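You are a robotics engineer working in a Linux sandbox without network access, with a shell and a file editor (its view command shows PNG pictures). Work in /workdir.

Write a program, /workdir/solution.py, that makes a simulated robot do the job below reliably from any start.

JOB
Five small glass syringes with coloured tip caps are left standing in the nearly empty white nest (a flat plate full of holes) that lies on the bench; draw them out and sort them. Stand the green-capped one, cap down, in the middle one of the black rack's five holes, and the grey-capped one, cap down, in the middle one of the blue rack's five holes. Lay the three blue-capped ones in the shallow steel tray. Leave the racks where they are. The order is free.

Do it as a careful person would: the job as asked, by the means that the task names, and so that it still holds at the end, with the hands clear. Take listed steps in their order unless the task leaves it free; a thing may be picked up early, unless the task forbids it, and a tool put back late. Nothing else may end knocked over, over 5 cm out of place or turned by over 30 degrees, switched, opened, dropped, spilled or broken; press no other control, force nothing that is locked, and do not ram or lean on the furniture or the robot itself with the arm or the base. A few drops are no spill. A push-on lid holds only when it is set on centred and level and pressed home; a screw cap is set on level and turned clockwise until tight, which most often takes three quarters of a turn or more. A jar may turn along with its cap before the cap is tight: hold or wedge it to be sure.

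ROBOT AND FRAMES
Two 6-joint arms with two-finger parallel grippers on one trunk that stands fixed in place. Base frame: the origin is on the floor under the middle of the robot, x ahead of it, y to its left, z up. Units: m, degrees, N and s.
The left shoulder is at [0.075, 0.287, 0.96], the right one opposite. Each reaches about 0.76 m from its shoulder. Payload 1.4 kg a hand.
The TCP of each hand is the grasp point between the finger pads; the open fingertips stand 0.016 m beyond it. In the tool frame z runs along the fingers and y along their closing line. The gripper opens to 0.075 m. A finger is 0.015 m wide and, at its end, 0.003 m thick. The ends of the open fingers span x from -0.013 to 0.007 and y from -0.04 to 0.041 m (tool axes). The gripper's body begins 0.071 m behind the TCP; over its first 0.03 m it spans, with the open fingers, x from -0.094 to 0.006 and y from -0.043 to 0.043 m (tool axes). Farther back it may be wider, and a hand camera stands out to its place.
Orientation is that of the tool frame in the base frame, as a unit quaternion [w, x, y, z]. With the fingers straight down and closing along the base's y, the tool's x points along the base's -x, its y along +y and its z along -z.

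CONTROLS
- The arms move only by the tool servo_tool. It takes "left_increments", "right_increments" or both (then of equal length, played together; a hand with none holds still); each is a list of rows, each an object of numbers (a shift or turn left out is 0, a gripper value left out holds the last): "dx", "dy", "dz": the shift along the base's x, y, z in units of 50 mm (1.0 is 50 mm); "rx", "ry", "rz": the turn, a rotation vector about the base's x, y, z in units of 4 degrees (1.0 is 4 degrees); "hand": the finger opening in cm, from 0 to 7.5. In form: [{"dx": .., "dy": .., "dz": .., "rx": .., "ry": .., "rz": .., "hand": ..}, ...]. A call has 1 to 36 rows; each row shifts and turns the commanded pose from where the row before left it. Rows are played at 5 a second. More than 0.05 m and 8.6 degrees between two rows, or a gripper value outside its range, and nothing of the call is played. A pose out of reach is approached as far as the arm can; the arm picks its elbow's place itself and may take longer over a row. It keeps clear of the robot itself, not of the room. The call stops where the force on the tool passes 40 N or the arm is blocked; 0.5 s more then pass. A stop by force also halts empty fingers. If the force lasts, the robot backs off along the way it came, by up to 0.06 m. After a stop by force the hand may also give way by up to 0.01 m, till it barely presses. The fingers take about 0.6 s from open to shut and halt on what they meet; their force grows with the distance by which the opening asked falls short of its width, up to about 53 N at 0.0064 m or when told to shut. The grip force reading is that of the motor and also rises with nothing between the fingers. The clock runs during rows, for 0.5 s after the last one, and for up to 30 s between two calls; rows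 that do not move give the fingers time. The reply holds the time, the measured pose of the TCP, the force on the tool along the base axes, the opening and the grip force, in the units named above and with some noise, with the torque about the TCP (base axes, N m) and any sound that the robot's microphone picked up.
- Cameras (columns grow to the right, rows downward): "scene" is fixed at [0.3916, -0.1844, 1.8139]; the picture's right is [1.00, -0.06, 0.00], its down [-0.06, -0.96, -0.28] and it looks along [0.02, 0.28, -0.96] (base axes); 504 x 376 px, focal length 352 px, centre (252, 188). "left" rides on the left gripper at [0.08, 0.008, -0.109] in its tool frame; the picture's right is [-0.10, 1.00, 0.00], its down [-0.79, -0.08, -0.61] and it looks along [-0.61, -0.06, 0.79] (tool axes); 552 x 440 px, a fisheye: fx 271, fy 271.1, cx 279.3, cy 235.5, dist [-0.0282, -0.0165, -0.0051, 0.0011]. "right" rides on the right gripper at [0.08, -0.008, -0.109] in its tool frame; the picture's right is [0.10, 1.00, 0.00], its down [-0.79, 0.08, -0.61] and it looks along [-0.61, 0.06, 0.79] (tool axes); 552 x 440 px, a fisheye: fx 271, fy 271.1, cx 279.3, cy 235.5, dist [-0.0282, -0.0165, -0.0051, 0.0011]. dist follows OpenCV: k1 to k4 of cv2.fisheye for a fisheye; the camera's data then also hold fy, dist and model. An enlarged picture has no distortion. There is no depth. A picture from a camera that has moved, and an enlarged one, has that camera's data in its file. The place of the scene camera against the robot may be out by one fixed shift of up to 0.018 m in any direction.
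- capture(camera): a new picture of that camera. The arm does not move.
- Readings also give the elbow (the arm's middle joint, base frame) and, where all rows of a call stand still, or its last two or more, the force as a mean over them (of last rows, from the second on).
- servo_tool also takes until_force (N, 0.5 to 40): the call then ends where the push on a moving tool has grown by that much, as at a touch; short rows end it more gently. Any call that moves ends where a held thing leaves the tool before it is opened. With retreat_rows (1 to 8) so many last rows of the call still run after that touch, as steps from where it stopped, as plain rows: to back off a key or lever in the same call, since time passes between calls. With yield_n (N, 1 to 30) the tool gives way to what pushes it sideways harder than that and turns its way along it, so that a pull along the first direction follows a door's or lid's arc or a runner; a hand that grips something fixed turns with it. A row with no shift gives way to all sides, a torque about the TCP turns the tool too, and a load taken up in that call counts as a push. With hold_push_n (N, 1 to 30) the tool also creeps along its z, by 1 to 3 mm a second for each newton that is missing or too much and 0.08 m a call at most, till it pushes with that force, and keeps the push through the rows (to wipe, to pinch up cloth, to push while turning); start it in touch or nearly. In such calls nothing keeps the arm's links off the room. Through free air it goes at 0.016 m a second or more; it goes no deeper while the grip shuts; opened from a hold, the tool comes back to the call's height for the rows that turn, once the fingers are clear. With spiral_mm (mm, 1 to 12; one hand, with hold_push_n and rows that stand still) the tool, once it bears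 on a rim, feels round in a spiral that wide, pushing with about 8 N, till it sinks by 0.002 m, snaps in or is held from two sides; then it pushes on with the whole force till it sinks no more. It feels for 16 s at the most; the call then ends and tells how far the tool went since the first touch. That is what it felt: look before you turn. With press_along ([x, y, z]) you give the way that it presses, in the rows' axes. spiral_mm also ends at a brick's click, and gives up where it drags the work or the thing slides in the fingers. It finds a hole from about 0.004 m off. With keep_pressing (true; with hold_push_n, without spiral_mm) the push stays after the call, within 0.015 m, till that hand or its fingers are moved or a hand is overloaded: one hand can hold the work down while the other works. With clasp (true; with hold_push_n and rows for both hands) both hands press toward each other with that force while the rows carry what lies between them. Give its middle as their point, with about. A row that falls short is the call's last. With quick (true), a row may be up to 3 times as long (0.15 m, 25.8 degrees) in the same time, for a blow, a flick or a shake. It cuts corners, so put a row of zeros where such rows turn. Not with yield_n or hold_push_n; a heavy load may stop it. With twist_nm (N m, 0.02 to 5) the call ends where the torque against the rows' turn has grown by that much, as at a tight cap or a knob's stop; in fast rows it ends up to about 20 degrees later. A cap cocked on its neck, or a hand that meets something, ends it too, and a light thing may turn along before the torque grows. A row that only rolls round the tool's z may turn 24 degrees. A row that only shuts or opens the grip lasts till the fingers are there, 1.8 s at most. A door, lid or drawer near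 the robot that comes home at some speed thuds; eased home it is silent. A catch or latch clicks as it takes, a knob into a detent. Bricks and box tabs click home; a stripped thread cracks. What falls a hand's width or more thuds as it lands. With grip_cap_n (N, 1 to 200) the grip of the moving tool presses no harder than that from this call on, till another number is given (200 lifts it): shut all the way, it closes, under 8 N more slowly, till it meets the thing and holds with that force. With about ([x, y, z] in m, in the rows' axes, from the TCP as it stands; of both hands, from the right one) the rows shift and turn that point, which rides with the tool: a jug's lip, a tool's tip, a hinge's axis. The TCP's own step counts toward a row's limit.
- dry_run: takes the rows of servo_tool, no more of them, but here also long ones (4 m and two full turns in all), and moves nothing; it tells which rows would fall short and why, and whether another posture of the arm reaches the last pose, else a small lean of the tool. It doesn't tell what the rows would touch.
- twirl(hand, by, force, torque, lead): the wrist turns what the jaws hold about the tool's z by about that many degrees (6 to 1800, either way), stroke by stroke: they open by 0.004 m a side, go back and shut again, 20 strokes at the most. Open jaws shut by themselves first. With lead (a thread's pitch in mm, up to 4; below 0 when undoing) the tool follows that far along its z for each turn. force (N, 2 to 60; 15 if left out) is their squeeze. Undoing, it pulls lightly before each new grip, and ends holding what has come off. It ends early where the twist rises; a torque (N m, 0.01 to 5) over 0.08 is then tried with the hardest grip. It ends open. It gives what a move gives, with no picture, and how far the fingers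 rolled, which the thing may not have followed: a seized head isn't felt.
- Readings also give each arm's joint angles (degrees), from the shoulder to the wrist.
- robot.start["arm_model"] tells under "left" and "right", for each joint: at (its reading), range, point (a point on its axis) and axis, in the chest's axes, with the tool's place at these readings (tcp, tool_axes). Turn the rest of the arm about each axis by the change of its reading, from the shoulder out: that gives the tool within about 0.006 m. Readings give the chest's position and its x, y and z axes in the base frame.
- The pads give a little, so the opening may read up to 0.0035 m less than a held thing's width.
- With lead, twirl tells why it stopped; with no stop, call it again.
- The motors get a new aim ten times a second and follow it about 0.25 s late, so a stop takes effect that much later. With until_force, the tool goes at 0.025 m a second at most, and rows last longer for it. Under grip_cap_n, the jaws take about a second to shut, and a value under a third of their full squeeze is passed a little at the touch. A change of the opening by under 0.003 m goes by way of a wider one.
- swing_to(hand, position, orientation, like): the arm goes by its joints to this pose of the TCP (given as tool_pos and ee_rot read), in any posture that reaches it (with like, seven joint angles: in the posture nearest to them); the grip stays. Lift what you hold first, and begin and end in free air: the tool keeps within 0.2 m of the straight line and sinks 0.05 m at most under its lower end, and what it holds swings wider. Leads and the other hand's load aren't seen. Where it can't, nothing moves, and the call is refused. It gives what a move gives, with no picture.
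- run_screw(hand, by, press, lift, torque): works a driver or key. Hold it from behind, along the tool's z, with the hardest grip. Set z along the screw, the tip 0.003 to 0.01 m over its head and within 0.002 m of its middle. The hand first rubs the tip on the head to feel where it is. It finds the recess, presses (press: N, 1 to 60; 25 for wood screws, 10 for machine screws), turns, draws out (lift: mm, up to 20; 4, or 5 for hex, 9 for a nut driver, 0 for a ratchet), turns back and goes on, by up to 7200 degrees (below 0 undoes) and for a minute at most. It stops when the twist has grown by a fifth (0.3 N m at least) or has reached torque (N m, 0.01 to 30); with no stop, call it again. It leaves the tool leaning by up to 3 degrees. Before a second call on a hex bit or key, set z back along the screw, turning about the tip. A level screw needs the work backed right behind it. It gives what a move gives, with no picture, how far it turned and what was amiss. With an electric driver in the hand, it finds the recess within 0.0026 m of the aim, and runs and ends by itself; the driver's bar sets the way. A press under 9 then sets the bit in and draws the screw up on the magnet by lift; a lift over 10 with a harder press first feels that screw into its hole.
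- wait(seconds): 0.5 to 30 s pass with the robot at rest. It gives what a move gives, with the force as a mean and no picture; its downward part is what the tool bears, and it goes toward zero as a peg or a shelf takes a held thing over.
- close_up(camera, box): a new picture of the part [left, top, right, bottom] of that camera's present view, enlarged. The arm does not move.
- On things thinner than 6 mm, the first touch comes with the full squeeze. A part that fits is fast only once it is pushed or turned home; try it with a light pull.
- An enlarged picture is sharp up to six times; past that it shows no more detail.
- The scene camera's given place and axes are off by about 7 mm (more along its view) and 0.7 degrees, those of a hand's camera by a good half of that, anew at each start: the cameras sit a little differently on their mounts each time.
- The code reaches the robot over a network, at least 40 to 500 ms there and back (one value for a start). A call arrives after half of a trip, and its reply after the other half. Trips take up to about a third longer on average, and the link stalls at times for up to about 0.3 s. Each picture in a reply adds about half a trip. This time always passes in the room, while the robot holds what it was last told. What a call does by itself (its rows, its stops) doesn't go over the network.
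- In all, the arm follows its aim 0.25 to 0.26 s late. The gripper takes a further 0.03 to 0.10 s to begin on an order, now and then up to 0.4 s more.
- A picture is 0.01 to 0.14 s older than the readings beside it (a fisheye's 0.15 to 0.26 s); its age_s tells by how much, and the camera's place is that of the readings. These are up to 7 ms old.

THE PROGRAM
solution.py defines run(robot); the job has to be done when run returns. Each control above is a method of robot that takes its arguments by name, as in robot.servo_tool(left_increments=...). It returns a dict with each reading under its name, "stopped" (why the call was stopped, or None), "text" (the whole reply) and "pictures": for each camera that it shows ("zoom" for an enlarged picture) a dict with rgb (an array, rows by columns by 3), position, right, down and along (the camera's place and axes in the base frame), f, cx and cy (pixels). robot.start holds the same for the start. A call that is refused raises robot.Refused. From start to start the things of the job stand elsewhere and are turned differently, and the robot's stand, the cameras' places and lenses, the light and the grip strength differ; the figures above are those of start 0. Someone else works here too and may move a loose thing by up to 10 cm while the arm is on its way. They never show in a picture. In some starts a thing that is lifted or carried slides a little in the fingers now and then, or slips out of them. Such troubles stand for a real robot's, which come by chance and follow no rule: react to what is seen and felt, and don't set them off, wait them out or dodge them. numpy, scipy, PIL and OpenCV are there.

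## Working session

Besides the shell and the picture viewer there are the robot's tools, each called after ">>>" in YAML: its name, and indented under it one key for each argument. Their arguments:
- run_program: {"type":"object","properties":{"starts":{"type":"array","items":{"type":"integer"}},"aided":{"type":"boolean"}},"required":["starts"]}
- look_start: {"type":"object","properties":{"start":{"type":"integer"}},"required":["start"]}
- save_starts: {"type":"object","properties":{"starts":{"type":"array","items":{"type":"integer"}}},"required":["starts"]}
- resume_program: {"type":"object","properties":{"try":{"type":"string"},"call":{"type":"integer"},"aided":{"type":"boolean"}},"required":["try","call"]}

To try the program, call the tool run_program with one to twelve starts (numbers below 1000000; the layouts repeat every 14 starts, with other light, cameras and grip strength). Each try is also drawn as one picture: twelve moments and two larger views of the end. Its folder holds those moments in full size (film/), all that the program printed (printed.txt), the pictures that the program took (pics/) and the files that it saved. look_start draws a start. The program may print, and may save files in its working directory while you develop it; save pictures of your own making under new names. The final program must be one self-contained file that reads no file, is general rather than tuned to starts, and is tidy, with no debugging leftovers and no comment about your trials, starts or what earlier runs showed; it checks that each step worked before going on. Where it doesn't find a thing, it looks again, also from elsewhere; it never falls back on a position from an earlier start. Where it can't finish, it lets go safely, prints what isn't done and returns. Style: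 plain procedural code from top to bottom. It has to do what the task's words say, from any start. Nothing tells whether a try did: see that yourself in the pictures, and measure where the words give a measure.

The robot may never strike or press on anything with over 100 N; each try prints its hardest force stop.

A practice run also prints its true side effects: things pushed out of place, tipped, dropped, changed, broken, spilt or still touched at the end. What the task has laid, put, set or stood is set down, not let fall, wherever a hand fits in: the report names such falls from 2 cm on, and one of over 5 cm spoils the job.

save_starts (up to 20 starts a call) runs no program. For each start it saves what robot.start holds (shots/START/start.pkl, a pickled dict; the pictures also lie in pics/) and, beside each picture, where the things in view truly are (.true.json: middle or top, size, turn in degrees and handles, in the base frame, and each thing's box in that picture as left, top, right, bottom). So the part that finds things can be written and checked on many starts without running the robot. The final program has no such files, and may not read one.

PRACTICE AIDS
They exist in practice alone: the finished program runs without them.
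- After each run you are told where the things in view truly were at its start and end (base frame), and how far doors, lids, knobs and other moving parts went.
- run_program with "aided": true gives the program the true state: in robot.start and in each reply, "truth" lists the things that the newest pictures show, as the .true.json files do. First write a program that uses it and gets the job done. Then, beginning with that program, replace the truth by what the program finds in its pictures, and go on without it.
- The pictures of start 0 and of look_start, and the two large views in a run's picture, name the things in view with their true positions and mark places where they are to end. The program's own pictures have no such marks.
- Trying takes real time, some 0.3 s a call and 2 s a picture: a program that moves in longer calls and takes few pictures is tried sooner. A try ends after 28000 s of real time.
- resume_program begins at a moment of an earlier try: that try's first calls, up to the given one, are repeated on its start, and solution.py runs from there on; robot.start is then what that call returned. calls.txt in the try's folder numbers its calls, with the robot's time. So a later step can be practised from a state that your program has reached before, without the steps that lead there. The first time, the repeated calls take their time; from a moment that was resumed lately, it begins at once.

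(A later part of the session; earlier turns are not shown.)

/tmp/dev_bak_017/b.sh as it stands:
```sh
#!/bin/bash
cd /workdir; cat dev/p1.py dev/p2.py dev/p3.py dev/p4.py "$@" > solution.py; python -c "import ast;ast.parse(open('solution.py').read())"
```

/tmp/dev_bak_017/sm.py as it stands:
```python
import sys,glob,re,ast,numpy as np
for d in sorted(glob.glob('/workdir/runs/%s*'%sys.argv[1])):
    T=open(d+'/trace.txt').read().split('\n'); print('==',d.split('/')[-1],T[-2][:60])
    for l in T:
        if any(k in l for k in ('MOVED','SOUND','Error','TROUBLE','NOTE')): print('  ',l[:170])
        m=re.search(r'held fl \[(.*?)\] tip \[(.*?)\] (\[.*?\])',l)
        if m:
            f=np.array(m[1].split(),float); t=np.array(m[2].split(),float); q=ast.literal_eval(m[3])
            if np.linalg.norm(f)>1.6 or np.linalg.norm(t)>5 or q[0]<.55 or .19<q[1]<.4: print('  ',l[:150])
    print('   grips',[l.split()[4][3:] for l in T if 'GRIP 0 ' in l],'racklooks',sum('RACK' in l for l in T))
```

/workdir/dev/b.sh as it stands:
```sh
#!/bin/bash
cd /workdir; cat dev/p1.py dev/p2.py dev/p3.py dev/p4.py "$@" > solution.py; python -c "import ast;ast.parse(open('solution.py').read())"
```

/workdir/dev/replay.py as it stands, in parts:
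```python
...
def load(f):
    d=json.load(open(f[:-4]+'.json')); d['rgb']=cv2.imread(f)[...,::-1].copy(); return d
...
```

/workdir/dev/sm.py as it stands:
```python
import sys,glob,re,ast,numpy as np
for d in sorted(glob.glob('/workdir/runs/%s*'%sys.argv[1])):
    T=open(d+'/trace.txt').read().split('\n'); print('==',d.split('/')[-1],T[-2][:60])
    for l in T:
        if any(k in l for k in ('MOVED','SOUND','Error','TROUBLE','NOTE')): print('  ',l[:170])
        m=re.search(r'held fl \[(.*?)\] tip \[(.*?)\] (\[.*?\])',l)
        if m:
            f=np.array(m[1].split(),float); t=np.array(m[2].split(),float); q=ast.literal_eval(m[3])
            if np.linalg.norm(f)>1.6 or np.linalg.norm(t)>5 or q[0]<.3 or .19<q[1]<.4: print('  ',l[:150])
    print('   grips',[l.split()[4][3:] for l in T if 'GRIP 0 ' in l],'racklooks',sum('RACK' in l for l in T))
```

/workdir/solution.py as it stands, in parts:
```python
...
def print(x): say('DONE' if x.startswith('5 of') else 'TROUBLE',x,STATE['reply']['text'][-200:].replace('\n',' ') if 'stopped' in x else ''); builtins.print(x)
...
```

>>> run_program:
  starts: [69,999999,24,12346,501,26]

```text
start 69: the program ran to its end; ended at 297 s after 223 calls; force stops 0; side effects: none; picture: runs/026_start69/film.png
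truly, at the start (base frame, m): green capped syringe middle [0.475, -0.078, 0.832], turned -90.0 degrees; black sample rack hole 3 top [0.418, -0.34, 0.805], turned -174.0 degrees; grey capped syringe middle [0.525, -0.061, 0.832], turned -90.0 degrees; blue sample rack hole 3 top [0.45, -0.182, 0.805], turned -19.0 degrees; blue capped syringe middle [0.475, 0.026, 0.832], turned -90.0 degrees; steel tray middle [0.471, 0.282, 0.809], turned 41.0 degrees; blue capped syringe middle [0.505, 0.043, 0.832], turned -90.0 degrees; blue capped syringe middle [0.535, 0.026, 0.832], turned -90.0 degrees; blue sample rack middle [0.45, -0.182, 0.817], turned -19.0 degrees; black sample rack middle [0.418, -0.34, 0.817], turned -174.0 degrees; empty syringe nest middle [0.5, 0.0, 0.808], turned -90.0 degrees; green pot lid middle [0.675, -0.33, 0.879], turned -90.0 degrees
truly, at the end (base frame, m): green capped syringe middle [0.417, -0.339, 0.837], turned -125.0 degrees; black sample rack hole 3 top [0.418, -0.34, 0.805], turned -174.0 degrees; grey capped syringe middle [0.449, -0.182, 0.837], turned -101.0 degrees; blue sample rack hole 3 top [0.45, -0.182, 0.805], turned -19.0 degrees; blue capped syringe middle [0.461, 0.279, 0.81], turned -91.0 degrees; steel tray middle [0.471, 0.282, 0.809], turned 41.0 degrees; blue capped syringe middle [0.478, 0.304, 0.81], turned -88.0 degrees; blue capped syringe middle [0.435, 0.251, 0.81], turned -96.0 degrees; black sample rack middle [0.418, -0.34, 0.817], turned -174.0 degrees; batch record pad middle [0.41, 0.7, 0.804], turned -87.0 degrees; red emergency stop button middle [0.507, -0.695, 0.907], slid to 0.0 (shut 0.0, open 0.007); blue sample rack middle [0.45, -0.182, 0.817], turned -19.0 degrees; pre-inked stamp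 middle [0.535, 0.67, 0.833], turned -84.0 degrees
truly, parts that move: row lifter switch turns from -45 (shut) to 45 (open) degrees: 45 at the start, 45 to 45 on the way, 45 at the end; red emergency stop button slides from 0 (shut) to 7 (open) mm: 0 at the start, 0 to 0 on the way, 0 at the end; nest stops switch turns from -45 (shut) to 45 (open) degrees: -45 at the start, -45 to -45 on the way, -45 at the end; blue reset button slides from 0 (shut) to 4 (open) mm: -0 at the start, -0 to -0 on the way, -0 at the end; green start button slides from 0 (shut) to 4 (open) mm: -0 at the start, -0 to -0 on the way, -0 at the end; left cupboard door turns from 0 (shut) to 100 (open) degrees: 0 at the start, 0 to 0 on the way, 0 at the end
5 of 5 syringes are sorted.

start 999999: the program ran to its end; ended at 295 s after 225 calls; force stops 0; side effects: none; picture: runs/026_start999999/film.png
truly, at the start (base frame, m): green capped syringe middle [0.525, -0.128, 0.832], turned -90.0 degrees; black sample rack hole 3 top [0.463, -0.318, 0.805], turned -125.0 degrees; grey capped syringe middle [0.575, -0.111, 0.832], turned -90.0 degrees; blue sample rack hole 3 top [0.578, -0.288, 0.805], turned 104.0 degrees; blue capped syringe middle [0.525, -0.024, 0.832], turned -90.0 degrees; steel tray middle [0.541, 0.199, 0.809], turned 23.0 degrees; blue capped syringe middle [0.555, -0.007, 0.832], turned -90.0 degrees; blue capped syringe middle [0.585, -0.024, 0.832], turned -90.0 degrees; black sample rack middle [0.463, -0.318, 0.817], turned -125.0 degrees; empty syringe nest middle [0.55, -0.05, 0.808], turned -90.0 degrees; blue sample rack middle [0.578, -0.288, 0.817], turned 104.0 degrees
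truly, at the end (base frame, m): green capped syringe middle [0.462, -0.319, 0.837], turned -113.0 degrees; black sample rack hole 3 top [0.463, -0.318, 0.805], turned -125.0 degrees; grey capped syringe middle [0.577, -0.288, 0.837], turned -106.0 degrees; blue sample rack hole 3 top [0.578, -0.288, 0.805], turned 104.0 degrees; blue capped syringe middle [0.531, 0.198, 0.81], turned -100.0 degrees; steel tray middle [0.541, 0.199, 0.809], turned 23.0 degrees; blue capped syringe middle [0.555, 0.221, 0.81], turned -87.0 degrees; blue capped syringe middle [0.502, 0.178, 0.81], turned -105.0 degrees; black sample rack middle [0.463, -0.318, 0.817], turned -125.0 degrees; batch record pad middle [0.46, 0.65, 0.804], turned -87.0 degrees; row lifter switch middle [0.462, -0.745, 0.888], turned to 45.0 degrees (shut -45.0, open 45.0); blue sample rack middle [0.578, -0.288, 0.817], turned 104.0 degrees; pre-inked stamp middle [0.585, 0.62, 0.833], turned -84.0 degrees; red emergency stop button middle [0.557, -0.745, 0.907], slid to 0.0 (shut 0.0, open 0.007)
truly, parts that move: row lifter switch turns from -45 (shut) to 45 (open) degrees: 45 at the start, 45 to 45 on the way, 45 at the end; red emergency stop button slides from 0 (shut) to 7 (open) mm: 0 at the start, 0 to 0 on the way, 0 at the end; nest stops switch turns from -45 (shut) to 45 (open) degrees: -45 at the start, -45 to -45 on the way, -45 at the end; green start button slides from 0 (shut) to 4 (open) mm: -0 at the start, -0 to -0 on the way, -0 at the end
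5 of 5 syringes are sorted.

start 24: the program ran to its end; ended at 312 s after 260 calls; force stops 0; side effects: none; picture: runs/026_start24/film.png
truly, at the start (base frame, m): green capped syringe middle [0.575, -0.078, 0.832], turned -90.0 degrees; black sample rack hole 3 top [0.472, -0.291, 0.805], turned 144.0 degrees; grey capped syringe middle [0.625, -0.061, 0.832], turned -90.0 degrees; blue sample rack hole 3 top [0.658, -0.231, 0.805], turned -106.0 degrees; blue capped syringe middle [0.575, 0.026, 0.832], turned -90.0 degrees; steel tray middle [0.518, 0.271, 0.809], turned 82.0 degrees; blue capped syringe middle [0.605, 0.043, 0.832], turned -90.0 degrees; blue capped syringe middle [0.635, 0.026, 0.832], turned -90.0 degrees; black sample rack middle [0.472, -0.291, 0.817], turned 144.0 degrees; empty syringe nest middle [0.6, 0.0, 0.808], turned -90.0 degrees; blue sample rack middle [0.658, -0.231, 0.817], turned -106.0 degrees
truly, at the end (base frame, m): green capped syringe middle [0.471, -0.291, 0.837], turned -112.0 degrees; black sample rack hole 3 top [0.472, -0.291, 0.805], turned 144.0 degrees; grey capped syringe middle [0.657, -0.232, 0.837], turned -106.0 degrees; blue sample rack hole 3 top [0.658, -0.231, 0.805], turned -106.0 degrees; blue capped syringe middle [0.501, 0.262, 0.81], turned 74.0 degrees; steel tray middle [0.518, 0.27, 0.809], turned 82.0 degrees; blue capped syringe middle [0.507, 0.243, 0.81], turned -97.0 degrees; blue capped syringe middle [0.499, 0.213, 0.81], turned -101.0 degrees; black sample rack middle [0.472, -0.291, 0.817], turned 144.0 degrees; row lifter switch middle [0.512, -0.695, 0.888], turned to 45.0 degrees (shut -45.0, open 45.0); batch record pad middle [0.51, 0.7,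 0.804], turned -87.0 degrees
truly, parts that move: row lifter switch turns from -45 (shut) to 45 (open) degrees: 45 at the start, 45 to 45 on the way, 45 at the end; nest stops switch turns from -45 (shut) to 45 (open) degrees: -45 at the start, -45 to -45 on the way, -45 at the end; green start button slides from 0 (shut) to 4 (open) mm: -0 at the start, -0 to -0 on the way, -0 at the end; left cupboard door turns from 0 (shut) to 100 (open) degrees: 0 at the start, 0 to 0 on the way, 0 at the end
5 of 5 syringes are sorted.

start 12346: the program ran to its end; ended at 270 s after 213 calls; force stops 0; side effects: none; picture: runs/026_start12346/film.png
truly, at the start (base frame, m): green capped syringe middle [0.475, -0.128, 0.832], turned -90.0 degrees; black sample rack hole 3 top [0.411, -0.403, 0.805], turned 47.0 degrees; grey capped syringe middle [0.525, -0.111, 0.832], turned -90.0 degrees; blue sample rack hole 3 top [0.564, -0.252, 0.805], turned -135.0 degrees; blue capped syringe middle [0.475, -0.024, 0.832], turned -90.0 degrees; steel tray middle [0.536, 0.268, 0.809], turned -103.0 degrees; blue capped syringe middle [0.505, -0.007, 0.832], turned -90.0 degrees; blue capped syringe middle [0.535, -0.024, 0.832], turned -90.0 degrees; empty syringe nest middle [0.5, -0.05, 0.808], turned -90.0 degrees; black sample rack middle [0.411, -0.403, 0.817], turned 47.0 degrees; blue sample rack middle [0.564, -0.252, 0.817], turned -135.0 degrees
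truly, at the end (base frame, m): green capped syringe middle [0.411, -0.404, 0.837], turned -121.0 degrees; black sample rack hole 3 top [0.411, -0.403, 0.805], turned 47.0 degrees; grey capped syringe middle [0.563, -0.253, 0.837], turned -100.0 degrees; blue sample rack hole 3 top [0.564, -0.252, 0.805], turned -135.0 degrees; blue capped syringe middle [0.519, 0.204, 0.81], turned -99.0 degrees; steel tray middle [0.536, 0.268, 0.809], turned -103.0 degrees; blue capped syringe middle [0.525, 0.241, 0.81], turned -95.0 degrees; blue capped syringe middle [0.531, 0.272, 0.81], turned -94.0 degrees; black sample rack middle [0.411, -0.403, 0.817], turned 47.0 degrees; batch record pad middle [0.41, 0.65, 0.804], turned -87.0 degrees; pre-inked stamp middle [0.535, 0.62, 0.833], turned -84.0 degrees; blue sample rack middle [0.564, -0.252, 0.817], turned -135.0 degrees
truly, parts that move: green start button slides from 0 (shut) to 4 (open) mm: -0 at the start, -0 to -0 on the way, -0 at the end; row lifter switch turns from -45 (shut) to 45 (open) degrees: 45 at the start, 45 to 45 on the way, 45 at the end; red emergency stop button slides from 0 (shut) to 7 (open) mm: 0 at the start, 0 to 0 on the way, 0 at the end; nest stops switch turns from -45 (shut) to 45 (open) degrees: -45 at the start, -45 to -45 on the way, -45 at the end; leak tester lid turns from 0 (shut) to 105 (open) degrees: -0 at the start, -0 to -0 on the way, -0 at the end
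5 of 5 syringes are sorted.

start 501: the program ran to its end; ended at 300 s after 242 calls; force stops 0; side effects: none; picture: runs/026_start501/film.png
truly, at the start (base frame, m): green capped syringe middle [0.525, -0.028, 0.832], turned -90.0 degrees; black sample rack hole 3 top [0.431, -0.186, 0.805], turned -86.0 degrees; grey capped syringe middle [0.575, -0.011, 0.832], turned -90.0 degrees; blue sample rack hole 3 top [0.631, -0.143, 0.805], turned -22.0 degrees; blue capped syringe middle [0.525, 0.076, 0.832], turned -90.0 degrees; steel tray middle [0.512, 0.26, 0.809], turned -88.0 degrees; blue capped syringe middle [0.555, 0.093, 0.832], turned -90.0 degrees; blue capped syringe middle [0.585, 0.076, 0.832], turned -90.0 degrees; black sample rack middle [0.431, -0.186, 0.817], turned -86.0 degrees; empty syringe nest middle [0.55, 0.05, 0.808], turned -90.0 degrees; blue sample rack middle [0.631, -0.143, 0.817], turned -22.0 degrees
truly, at the end (base frame, m): green capped syringe middle [0.43, -0.187, 0.837], turned -104.0 degrees; black sample rack hole 3 top [0.431, -0.186, 0.805], turned -86.0 degrees; grey capped syringe middle [0.63, -0.143, 0.837], turned -105.0 degrees; blue sample rack hole 3 top [0.631, -0.143, 0.805], turned -22.0 degrees; blue capped syringe middle [0.5, 0.282, 0.81], turned -96.0 degrees; steel tray middle [0.512, 0.26, 0.809], turned -89.0 degrees; blue capped syringe middle [0.507, 0.243, 0.81], turned -98.0 degrees; blue capped syringe middle [0.508, 0.209, 0.81], turned -103.0 degrees; row lifter switch middle [0.462, -0.645, 0.888], turned to 45.0 degrees (shut -45.0, open 45.0); black sample rack middle [0.431, -0.186, 0.817], turned -86.0 degrees
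truly, parts that move: row lifter switch turns from -45 (shut) to 45 (open) degrees: 45 at the start, 45 to 45 on the way, 45 at the end; nest stops switch turns from -45 (shut) to 45 (open) degrees: -45 at the start, -45 to -45 on the way, -45 at the end; red emergency stop button slides from 0 (shut) to 7 (open) mm: 0 at the start, 0 to 0 on the way, 0 at the end; blue reset button slides from 0 (shut) to 4 (open) mm: -0 at the start, -0 to -0 on the way, -0 at the end; right cupboard door turns from 0 (shut) to 100 (open) degrees: 0 at the start, 0 to 0 on the way, 0 at the end
5 of 5 syringes are sorted.

start 26: the program ran to its end; ended at 308 s after 194 calls; force stops 0; side effects: none; picture: runs/026_start26/film.png
truly, at the start (base frame, m): black sample rack hole 3 top [0.411, -0.403, 0.805], turned 47.0 degrees; blue sample rack hole 3 top [0.564, -0.252, 0.805], turned -135.0 degrees; blue capped syringe middle [0.475, -0.024, 0.832], turned -90.0 degrees; steel tray middle [0.536, 0.268, 0.809], turned -103.0 degrees; blue capped syringe middle [0.505, -0.007, 0.832], turned -90.0 degrees; blue capped syringe middle [0.535, -0.024, 0.832], turned -90.0 degrees; black sample rack middle [0.411, -0.403, 0.817], turned 47.0 degrees; blue sample rack middle [0.564, -0.252, 0.817], turned -135.0 degrees; empty syringe nest middle [0.5, -0.05, 0.808], turned -90.0 degrees; green pot lid middle [0.675, -0.38, 0.879], turned -90.0 degrees; quality sample pot middle [0.675, -0.38, 0.841], turned -90.0 degrees
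truly, at the end (base frame, m): green capped syringe middle [0.411, -0.401, 0.837], turned -123.0 degrees; black sample rack hole 3 top [0.411, -0.403, 0.805], turned 47.0 degrees; grey capped syringe middle [0.563, -0.251, 0.837], turned -107.0 degrees; blue sample rack hole 3 top [0.564, -0.252, 0.805], turned -135.0 degrees; blue capped syringe middle [0.516, 0.219, 0.81], turned -98.0 degrees; steel tray middle [0.536, 0.268, 0.809], turned -103.0 degrees; blue capped syringe middle [0.526, 0.243, 0.81], turned -93.0 degrees; blue capped syringe middle [0.536, 0.28, 0.81], turned -89.0 degrees; black sample rack middle [0.411, -0.403, 0.817], turned 47.0 degrees; batch record pad middle [0.41, 0.65, 0.804], turned -87.0 degrees; pre-inked stamp middle [0.535, 0.62, 0.833], turned -84.0 degrees; blue sample rack middle [0.564, -0.252, 0.817], turned -135.0 degrees
truly, parts that move: green start button slides from 0 (shut) to 4 (open) mm: -0 at the start, -0 to -0 on the way, -0 at the end; row lifter switch turns from -45 (shut) to 45 (open) degrees: 45 at the start, 45 to 45 on the way, 45 at the end; red emergency stop button slides from 0 (shut) to 7 (open) mm: 0 at the start, 0 to 0 on the way, 0 at the end; nest stops switch turns from -45 (shut) to 45 (open) degrees: -45 at the start, -45 to -45 on the way, -45 at the end; leak tester lid turns from 0 (shut) to 105 (open) degrees: -0 at the start, -0 to -0 on the way, -0 at the end
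5 of 5 syringes are sorted.
```

```bash
cd /workdir; python dev/sm.py 026 | grep -v "held fl" | cut -c1-120; grep -E "FOOT|CAPS" runs/026_start24/trace.txt; python - <<'E'
import pickle,numpy as np,cv2
G={}; exec(''.join(open(f'/workdir/dev/p{k}.py').read() for k in (1,2,3,4)),G)
L=pickle.load(open('/workdir/runs/026_start24/log.pkl','rb'))
ns=[int(l.split()[0]) for l in open('/workdir/runs/026_start24/trace.txt') if 'CAPS' in l][1::2]
ims=[]
for e in L:
    if e['n'] in ns:
        g=G['apply'](e['places']['tray'],G['level_grid']((-.1,-.07),(.1,.07),.005,.0005))
        ims.append(G['sample'](e['view']['rgb'],G['project'](e['view'],g))[::-1])
cv2.imwrite('/workdir/pics/a.png',np.hstack(ims)[...,::-1])
E
```

```text
== 026_start12346 213 270s DONE 5 of 5 syringes are sorted. 
   grips ['154', '152', '154', '154', '153'] racklooks 15
== 026_start24 260 312s DONE 5 of 5 syringes are sorted. 
   grips ['154', '159', '159', '153', '147'] racklooks 17
== 026_start26 194 308s DONE 5 of 5 syringes are sorted. 
   grips ['154', '154', '151', '155', '156'] racklooks 16
== 026_start501 242 300s DONE 5 of 5 syringes are sorted. 
   grips ['156', '157', '155', '154', '147'] racklooks 14
== 026_start69 223 297s DONE 5 of 5 syringes are sorted. 
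   grips ['155', '159', '156', '161', '157'] racklooks 23
== 026_start999999 225 294s DONE 5 of 5 syringes are sorted. 
   grips ['152', '159', '156', '156', '154'] racklooks 14
147 179s CAPS []
147 179s FOOT [470.2 214.1] 3
159 199s CAPS [[483.9, 215.3]]
213 243s CAPS [[485.4, 216.5]]
213 243s FOOT [478.7 242.1] 2
225 263s CAPS [[492.0, 245.2], [484.8, 216.7]]
247 287s CAPS [[492.9, 244.6], [485.6, 215.7]]
247 287s FOOT [485.6 276.7] 1
259 307s CAPS [[492.1, 242.5], [484.5, 214.0], [488.6, 264.2]]
```

View /workdir/pics/a.png

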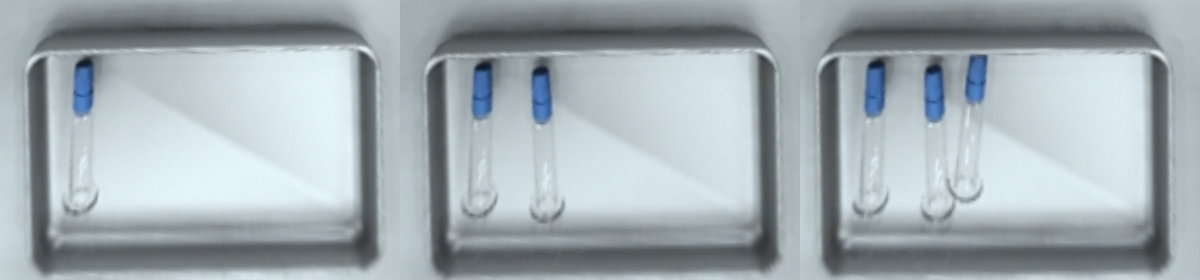

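```bash
cd /workdir; dev/b.sh; cp solution.py dev/final027.py; grep -c -E "pickle|trace|truth" solution.py; wc -l solution.py; python -c "print([s%14 for s in (140,2801,56002,700003,32,8405,196006,357,910008,4209,63010,95,350012,17513)])"
```

```text
0
1144 solution.py
[0, 1, 2, 3, 4, 5, 6, 7, 8, 9, 10, 11, 12, 13]
```

>>> run_program:
  starts: [140,2801,56002,700003,32,8405,196006]

```text
start 140: the program ran to its end; ended at 273 s after 215 calls; force stops 0; side effects: none; picture: runs/027_start140/film.png
truly, at the start (base frame, m): green capped syringe middle [0.525, -0.028, 0.832], turned -90.0 degrees; black sample rack hole 3 top [0.424, -0.262, 0.805], turned 46.0 degrees; grey capped syringe middle [0.575, -0.011, 0.832], turned -90.0 degrees; blue sample rack hole 3 top [0.577, -0.23, 0.805], turned 156.0 degrees; blue capped syringe middle [0.525, 0.076, 0.832], turned -90.0 degrees; steel tray middle [0.625, 0.36, 0.809], turned -82.0 degrees; blue capped syringe middle [0.555, 0.093, 0.832], turned -90.0 degrees; blue capped syringe middle [0.585, 0.076, 0.832], turned -90.0 degrees; black sample rack middle [0.424, -0.262, 0.817], turned 46.0 degrees; empty syringe nest middle [0.55, 0.05, 0.808], turned -90.0 degrees; blue sample rack middle [0.577, -0.23, 0.817], turned 156.0 degrees
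truly, at the end (base frame, m): green capped syringe middle [0.423, -0.263, 0.837], turned -118.0 degrees; black sample rack hole 3 top [0.424, -0.262, 0.805], turned 46.0 degrees; grey capped syringe middle [0.577, -0.23, 0.837], turned -112.0 degrees; blue sample rack hole 3 top [0.577, -0.23, 0.805], turned 156.0 degrees; blue capped syringe middle [0.626, 0.346, 0.81], turned -87.0 degrees; steel tray middle [0.625, 0.36, 0.809], turned -82.0 degrees; blue capped syringe middle [0.623, 0.385, 0.81], turned -73.0 degrees; blue capped syringe middle [0.635, 0.32, 0.81], turned -87.0 degrees; row lifter switch middle [0.462, -0.645, 0.888], turned to 45.0 degrees (shut -45.0, open 45.0); black sample rack middle [0.424, -0.262, 0.817], turned 46.0 degrees
truly, parts that move: row lifter switch turns from -45 (shut) to 45 (open) degrees: 45 at the start, 45 to 45 on the way, 45 at the end; nest stops switch turns from -45 (shut) to 45 (open) degrees: -45 at the start, -45 to -45 on the way, -45 at the end; red emergency stop button slides from 0 (shut) to 7 (open) mm: 0 at the start, 0 to 0 on the way, 0 at the end; blue reset button slides from 0 (shut) to 4 (open) mm: -0 at the start, -0 to -0 on the way, -0 at the end; green start button slides from 0 (shut) to 4 (open) mm: -0 at the start, -0 to -0 on the way, -0 at the end; leak tester lid turns from 0 (shut) to 105 (open) degrees: -0 at the start, -0 to -0 on the way, -0 at the end
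5 of 5 syringes are sorted.

start 2801: the program ran to its end; ended at 296 s after 207 calls; force stops 0; side effects: none; picture: runs/027_start2801/film.png
truly, at the start (base frame, m): green capped syringe middle [0.475, -0.128, 0.832], turned -90.0 degrees; black sample rack hole 3 top [0.432, -0.244, 0.805], turned 106.0 degrees; grey capped syringe middle [0.525, -0.111, 0.832], turned -90.0 degrees; blue sample rack hole 3 top [0.517, -0.304, 0.805], turned 86.0 degrees; blue capped syringe middle [0.475, -0.024, 0.832], turned -90.0 degrees; steel tray middle [0.58, 0.199, 0.809], turned -97.0 degrees; blue capped syringe middle [0.505, -0.007, 0.832], turned -90.0 degrees; blue capped syringe middle [0.535, -0.024, 0.832], turned -90.0 degrees; black sample rack middle [0.432, -0.244, 0.817], turned 106.0 degrees; empty syringe nest middle [0.5, -0.05, 0.808], turned -90.0 degrees; blue sample rack middle [0.517, -0.304, 0.817], turned 86.0 degrees
truly, at the end (base frame, m): green capped syringe middle [0.431, -0.244, 0.837], turned -104.0 degrees; black sample rack hole 3 top [0.432, -0.244, 0.805], turned 106.0 degrees; grey capped syringe middle [0.517, -0.304, 0.837], turned -113.0 degrees; blue sample rack hole 3 top [0.517, -0.304, 0.805], turned 86.0 degrees; blue capped syringe middle [0.575, 0.151, 0.81], turned -105.0 degrees; steel tray middle [0.58, 0.199, 0.809], turned -97.0 degrees; blue capped syringe middle [0.575, 0.19, 0.81], turned -102.0 degrees; blue capped syringe middle [0.578, 0.215, 0.81], turned -95.0 degrees; black sample rack middle [0.432, -0.244, 0.817], turned 106.0 degrees; blue sample rack middle [0.517, -0.304, 0.817], turned 86.0 degrees; green start button middle [0.63, 0.568, 0.86], slid to -0.0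 (shut 0.0, open 0.004)
truly, parts that move: green start button slides from 0 (shut) to 4 (open) mm: -0 at the start, -0 to -0 on the way, -0 at the end; row lifter switch turns from -45 (shut) to 45 (open) degrees: 45 at the start, 45 to 45 on the way, 45 at the end; red emergency stop button slides from 0 (shut) to 7 (open) mm: 0 at the start, 0 to 0 on the way, 0 at the end
5 of 5 syringes are sorted.

start 56002: the program ran to its end; ended at 313 s after 202 calls; force stops 0; side effects: none; picture: runs/027_start56002/film.png
truly, at the start (base frame, m): green capped syringe middle [0.475, -0.078, 0.832], turned -90.0 degrees; black sample rack hole 3 top [0.396, -0.282, 0.805], turned 178.0 degrees; grey capped syringe middle [0.525, -0.061, 0.832], turned -90.0 degrees; blue sample rack hole 3 top [0.547, -0.337, 0.805], turned -47.0 degrees; blue capped syringe middle [0.475, 0.026, 0.832], turned -90.0 degrees; steel tray middle [0.561, 0.223, 0.809], turned -137.0 degrees; blue capped syringe middle [0.505, 0.043, 0.832], turned -90.0 degrees; blue capped syringe middle [0.535, 0.026, 0.832], turned -90.0 degrees; black sample rack middle [0.396, -0.282, 0.817], turned 178.0 degrees; empty syringe nest middle [0.5, 0.0, 0.808], turned -90.0 degrees; blue sample rack middle [0.547, -0.337, 0.817], turned -47.0 degrees; green pot lid middle [0.675, -0.33, 0.879], turned -90.0 degrees
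truly, at the end (base frame, m): green capped syringe middle [0.395, -0.282, 0.837], turned -116.0 degrees; black sample rack hole 3 top [0.396, -0.282, 0.805], turned 178.0 degrees; grey capped syringe middle [0.546, -0.336, 0.837], turned -123.0 degrees; blue sample rack hole 3 top [0.547, -0.337, 0.805], turned -47.0 degrees; blue capped syringe middle [0.528, 0.197, 0.81], turned -98.0 degrees; steel tray middle [0.561, 0.223, 0.809], turned -137.0 degrees; blue capped syringe middle [0.55, 0.223, 0.81], turned -98.0 degrees; blue capped syringe middle [0.577, 0.249, 0.81], turned -94.0 degrees; black sample rack middle [0.396, -0.282, 0.817], turned 178.0 degrees; row lifter switch middle [0.412, -0.695, 0.888], turned to 45.0 degrees (shut -45.0, open 45.0); batch record pad middle [0.41, 0.7, 0.804], turned -87.0 degrees; blue sample rack middle [0.547, -0.337, 0.817], turned -47.0 degrees; pre-inked stamp middle [0.535, 0.67, 0.833], turned -84.0 degrees
truly, parts that move: row lifter switch turns from -45 (shut) to 45 (open) degrees: 45 at the start, 45 to 45 on the way, 45 at the end; red emergency stop button slides from 0 (shut) to 7 (open) mm: 0 at the start, 0 to 0 on the way, 0 at the end; nest stops switch turns from -45 (shut) to 45 (open) degrees: -45 at the start, -45 to -45 on the way, -45 at the end; blue reset button slides from 0 (shut) to 4 (open) mm: -0 at the start, -0 to -0 on the way, -0 at the end
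5 of 5 syringes are sorted.

start 700003: the program ran to its end; ended at 314 s after 215 calls; force stops 0; side effects: none; picture: runs/027_start700003/film.png
truly, at the start (base frame, m): green capped syringe middle [0.475, -0.078, 0.832], turned -90.0 degrees; black sample rack hole 3 top [0.446, -0.168, 0.805], turned -10.0 degrees; grey capped syringe middle [0.525, -0.061, 0.832], turned -90.0 degrees; blue sample rack hole 3 top [0.549, -0.344, 0.805], turned -21.0 degrees; blue capped syringe middle [0.475, 0.026, 0.832], turned -90.0 degrees; steel tray middle [0.464, 0.293, 0.809], turned 126.0 degrees; blue capped syringe middle [0.505, 0.043, 0.832], turned -90.0 degrees; blue capped syringe middle [0.535, 0.026, 0.832], turned -90.0 degrees; row lifter switch middle [0.412, -0.695, 0.888], turned to 45.0 degrees (shut -45.0, open 45.0); empty syringe nest middle [0.5, 0.0, 0.808], turned -90.0 degrees; red emergency stop button middle [0.507, -0.695, 0.907], slid to 0.0 (shut 0.0, open 0.007); black sample rack middle [0.446, -0.168, 0.817], turned -10.0 degrees; nest stops switch middle [0.412, -0.785, 0.888], turned to -45.0 degrees (shut -45.0, open 45.0); blue sample rack middle [0.549, -0.344, 0.817], turned -21.0 degrees; blue reset button middle [0.505, -0.785, 0.885], slid to -0.0 (shut 0.0, open 0.004)
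truly, at the end (base frame, m): green capped syringe middle [0.445, -0.169, 0.837], turned -99.0 degrees; black sample rack hole 3 top [0.446, -0.168, 0.805], turned -10.0 degrees; grey capped syringe middle [0.549, -0.344, 0.837], turned -123.0 degrees; blue sample rack hole 3 top [0.549, -0.344, 0.805], turned -21.0 degrees; blue capped syringe middle [0.471, 0.264, 0.81], turned -93.0 degrees; steel tray middle [0.464, 0.293, 0.809], turned 126.0 degrees; blue capped syringe middle [0.428, 0.328, 0.81], turned -85.0 degrees; blue capped syringe middle [0.453, 0.291, 0.81], turned 78.0 degrees; row lifter switch middle [0.412, -0.695, 0.888], turned to 45.0 degrees (shut -45.0, open 45.0); batch record pad middle [0.41, 0.7, 0.804], turned -87.0 degrees; red emergency stop button middle [0.507, -0.695, 0.907], slid to 0.0 (shut 0.0, open 0.007); blue sample rack middle [0.549, -0.344, 0.817], turned -21.0 degrees; nest stops switch middle [0.412, -0.785, 0.888], turned to -45.0 degrees (shut -45.0, open 45.0); black sample rack middle [0.446, -0.168, 0.817], turned -10.0 degrees; pre-inked stamp middle [0.535, 0.67, 0.833], turned -84.0 degrees; blue reset button middle [0.505, -0.785, 0.885], slid to -0.0 (shut 0.0, open 0.004)
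truly, parts that move: row lifter switch turns from -45 (shut) to 45 (open) degrees: 45 at the start, 45 to 45 on the way, 45 at the end; red emergency stop button slides from 0 (shut) to 7 (open) mm: 0 at the start, 0 to 0 on the way, 0 at the end; nest stops switch turns from -45 (shut) to 45 (open) degrees: -45 at the start, -45 to -45 on the way, -45 at the end; blue reset button slides from 0 (shut) to 4 (open) mm: -0 at the start, -0 to -0 on the way, -0 at the end; green start button slides from 0 (shut) to 4 (open) mm: -0 at the start, -0 to -0 on the way, -0 at the end
5 of 5 syringes are sorted.

start 32: the program ran to its end; ended at 262 s after 194 calls; force stops 0; side effects: none; picture: runs/027_start32/film.png
truly, at the start (base frame, m): green capped syringe middle [0.425, -0.128, 0.832], turned -90.0 degrees; black sample rack hole 3 top [0.377, -0.383, 0.805], turned 101.0 degrees; grey capped syringe middle [0.475, -0.111, 0.832], turned -90.0 degrees; blue sample rack hole 3 top [0.472, -0.308, 0.805], turned -84.0 degrees; blue capped syringe middle [0.425, -0.024, 0.832], turned -90.0 degrees; steel tray middle [0.5, 0.278, 0.809], turned 20.0 degrees; blue capped syringe middle [0.455, -0.007, 0.832], turned -90.0 degrees; blue capped syringe middle [0.485, -0.024, 0.832], turned -90.0 degrees; empty syringe nest middle [0.45, -0.05, 0.808], turned -90.0 degrees; black sample rack middle [0.377, -0.383, 0.817], turned 101.0 degrees; blue sample rack middle [0.472, -0.308, 0.817], turned -84.0 degrees; batch record pad middle [0.36, 0.65, 0.804], turned -87.0 degrees; green start button middle [0.58, 0.568, 0.86], slid to -0.0 (shut 0.0, open 0.004); pre-inked stamp middle [0.485, 0.62, 0.833], turned -84.0 degrees; green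 pot lid middle [0.625, -0.38, 0.879], turned -90.0 degrees; quality sample pot middle [0.625, -0.38, 0.841], turned -90.0 degrees
truly, at the end (base frame, m): green capped syringe middle [0.376, -0.382, 0.837], turned -131.0 degrees; black sample rack hole 3 top [0.377, -0.383, 0.805], turned 101.0 degrees; grey capped syringe middle [0.471, -0.307, 0.837], turned -117.0 degrees; blue sample rack hole 3 top [0.472, -0.308, 0.805], turned -84.0 degrees; blue capped syringe middle [0.485, 0.28, 0.81], turned -90.0 degrees; steel tray middle [0.5, 0.278, 0.809], turned 20.0 degrees; blue capped syringe middle [0.509, 0.305, 0.81], turned -86.0 degrees; blue capped syringe middle [0.468, 0.253, 0.81], turned -95.0 degrees; black sample rack middle [0.377, -0.383, 0.817], turned 101.0 degrees; blue sample rack middle [0.472, -0.308, 0.817], turned -84.0 degrees; pre-inked stamp middle [0.485, 0.62, 0.833], turned -84.0 degrees; green start button middle [0.58, 0.568, 0.86], slid to -0.0 (shut 0.0, open 0.004); green pot lid middle [0.625, -0.38, 0.879], turned -90.0 degrees; quality sample pot middle [0.625, -0.38, 0.841], turned -90.0 degrees; red pot lid middle [0.65, -0.5, 0.879], turned -90.0 degrees; leak tester lid middle [0.626, 0.64, 0.914], turned to -0.0 degrees (shut 0.0, open 105.0)
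truly, parts that move: green start button slides from 0 (shut) to 4 (open) mm: -0 at the start, -0 to -0 on the way, -0 at the end; check scale tare button slides from 0 (shut) to 2 (open) mm: -0 at the start, -0 to -0 on the way, -0 at the end; red emergency stop button slides from 0 (shut) to 7 (open) mm: 0 at the start, 0 to 0 on the way, 0 at the end; row lifter switch turns from -45 (shut) to 45 (open) degrees: 45 at the start, 45 to 45 on the way, 45 at the end; leak tester lid turns from 0 (shut) to 105 (open) degrees: -0 at the start, -0 to -0 on the way, -0 at the end; nest stops switch turns from -45 (shut) to 45 (open) degrees: -45 at the start, -45 to -45 on the way, -45 at the end
5 of 5 syringes are sorted.

start 8405: the program ran to its end; ended at 358 s after 190 calls; force stops 0; side effects: none; picture: runs/027_start8405/film.png
truly, at the start (base frame, m): green capped syringe middle [0.475, -0.128, 0.832], turned -90.0 degrees; black sample rack hole 3 top [0.398, -0.25, 0.805], turned -139.0 degrees; grey capped syringe middle [0.525, -0.111, 0.832], turned -90.0 degrees; blue sample rack hole 3 top [0.581, -0.329, 0.805], turned -77.0 degrees; blue capped syringe middle [0.475, -0.024, 0.832], turned -90.0 degrees; steel tray middle [0.42, 0.234, 0.809], turned -45.0 degrees; blue capped syringe middle [0.505, -0.007, 0.832], turned -90.0 degrees; blue capped syringe middle [0.535, -0.024, 0.832], turned -90.0 degrees; black sample rack middle [0.398, -0.25, 0.817], turned -139.0 degrees; empty syringe nest middle [0.5, -0.05, 0.808], turned -90.0 degrees; blue sample rack middle [0.581, -0.329, 0.817], turned -77.0 degrees
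truly, at the end (base frame, m): green capped syringe middle [0.396, -0.25, 0.837], turned -103.0 degrees; black sample rack hole 3 top [0.398, -0.25, 0.805], turned -139.0 degrees; grey capped syringe middle [0.579, -0.329, 0.837], turned -113.0 degrees; blue sample rack hole 3 top [0.581, -0.329, 0.805], turned -77.0 degrees; blue capped syringe middle [0.403, 0.236, 0.81], turned -98.0 degrees; steel tray middle [0.42, 0.234, 0.809], turned -45.0 degrees; blue capped syringe middle [0.42, 0.203, 0.81], turned -102.0 degrees; blue capped syringe middle [0.386, 0.265, 0.81], turned -84.0 degrees; batch record pad middle [0.41, 0.65, 0.804], turned -87.0 degrees; black sample rack middle [0.398, -0.25, 0.817], turned -139.0 degrees; pre-inked stamp middle [0.535, 0.62, 0.833], turned -84.0 degrees; red emergency stop button middle [0.507, -0.745, 0.907], slid to 0.0 (shut 0.0, open 0.007); blue sample rack middle [0.581, -0.329, 0.817], turned -77.0 degrees; green start button middle [0.63, 0.568, 0.86], slid to -0.0 (shut 0.0, open 0.004)
truly, parts that move: green start button slides from 0 (shut) to 4 (open) mm: -0 at the start, -0 to -0 on the way, -0 at the end; row lifter switch turns from -45 (shut) to 45 (open) degrees: 45 at the start, 45 to 45 on the way, 45 at the end; red emergency stop button slides from 0 (shut) to 7 (open) mm: 0 at the start, 0 to 0 on the way, 0 at the end; nest stops switch turns from -45 (shut) to 45 (open) degrees: -45 at the start, -45 to -45 on the way, -45 at the end; left cupboard door turns from 0 (shut) to 100 (open) degrees: 0 at the start, 0 to 0 on the way, 0 at the end
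5 of 5 syringes are sorted.

start 196006: the program ran to its end; ended at 311 s after 235 calls; force stops 0; side effects: none; picture: runs/027_start196006/film.png
truly, at the start (base frame, m): green capped syringe middle [0.475, -0.078, 0.832], turned -90.0 degrees; black sample rack hole 3 top [0.421, -0.218, 0.805], turned -84.0 degrees; grey capped syringe middle [0.525, -0.061, 0.832], turned -90.0 degrees; blue sample rack hole 3 top [0.525, -0.29, 0.805], turned -94.0 degrees; blue capped syringe middle [0.475, 0.026, 0.832], turned -90.0 degrees; steel tray middle [0.47, 0.276, 0.809], turned 46.0 degrees; blue capped syringe middle [0.505, 0.043, 0.832], turned -90.0 degrees; blue capped syringe middle [0.535, 0.026, 0.832], turned -90.0 degrees; row lifter switch middle [0.412, -0.695, 0.888], turned to 45.0 degrees (shut -45.0, open 45.0); empty syringe nest middle [0.5, 0.0, 0.808], turned -90.0 degrees; red emergency stop button middle [0.507, -0.695, 0.907], slid to 0.0 (shut 0.0, open 0.007); black sample rack middle [0.421, -0.218, 0.817], turned -84.0 degrees; nest stops switch middle [0.412, -0.785, 0.888], turned to -45.0 degrees (shut -45.0, open 45.0); blue sample rack middle [0.525, -0.29, 0.817], turned -94.0 degrees; blue reset button middle [0.505, -0.785, 0.885], slid to -0.0 (shut 0.0, open 0.004)
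truly, at the end (base frame, m): green capped syringe middle [0.421, -0.217, 0.837], turned -105.0 degrees; black sample rack hole 3 top [0.421, -0.218, 0.805], turned -84.0 degrees; grey capped syringe middle [0.526, -0.29, 0.837], turned -116.0 degrees; blue sample rack hole 3 top [0.525, -0.29, 0.805], turned -94.0 degrees; blue capped syringe middle [0.456, 0.274, 0.81], turned -92.0 degrees; steel tray middle [0.47, 0.276, 0.809], turned 46.0 degrees; blue capped syringe middle [0.484, 0.303, 0.81], turned -85.0 degrees; blue capped syringe middle [0.432, 0.246, 0.81], turned -97.0 degrees; batch record pad middle [0.41, 0.7, 0.804], turned -87.0 degrees; black sample rack middle [0.421, -0.218, 0.817], turned -84.0 degrees; blue sample rack middle [0.525, -0.29, 0.817], turned -94.0 degrees; pre-inked stamp middle [0.535, 0.67, 0.833], turned -84.0 degrees
truly, parts that move: row lifter switch turns from -45 (shut) to 45 (open) degrees: 45 at the start, 45 to 45 on the way, 45 at the end; red emergency stop button slides from 0 (shut) to 7 (open) mm: 0 at the start, 0 to 0 on the way, 0 at the end; nest stops switch turns from -45 (shut) to 45 (open) degrees: -45 at the start, -45 to -45 on the way, -45 at the end; blue reset button slides from 0 (shut) to 4 (open) mm: -0 at the start, -0 to -0 on the way, -0 at the end; green start button slides from 0 (shut) to 4 (open) mm: -0 at the start, -0 to -0 on the way, -0 at the end; left cupboard door turns from 0 (shut) to 100 (open) degrees: 0 at the start, 0 to 0 on the way, 0 at the end
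5 of 5 syringes are sorted.
```

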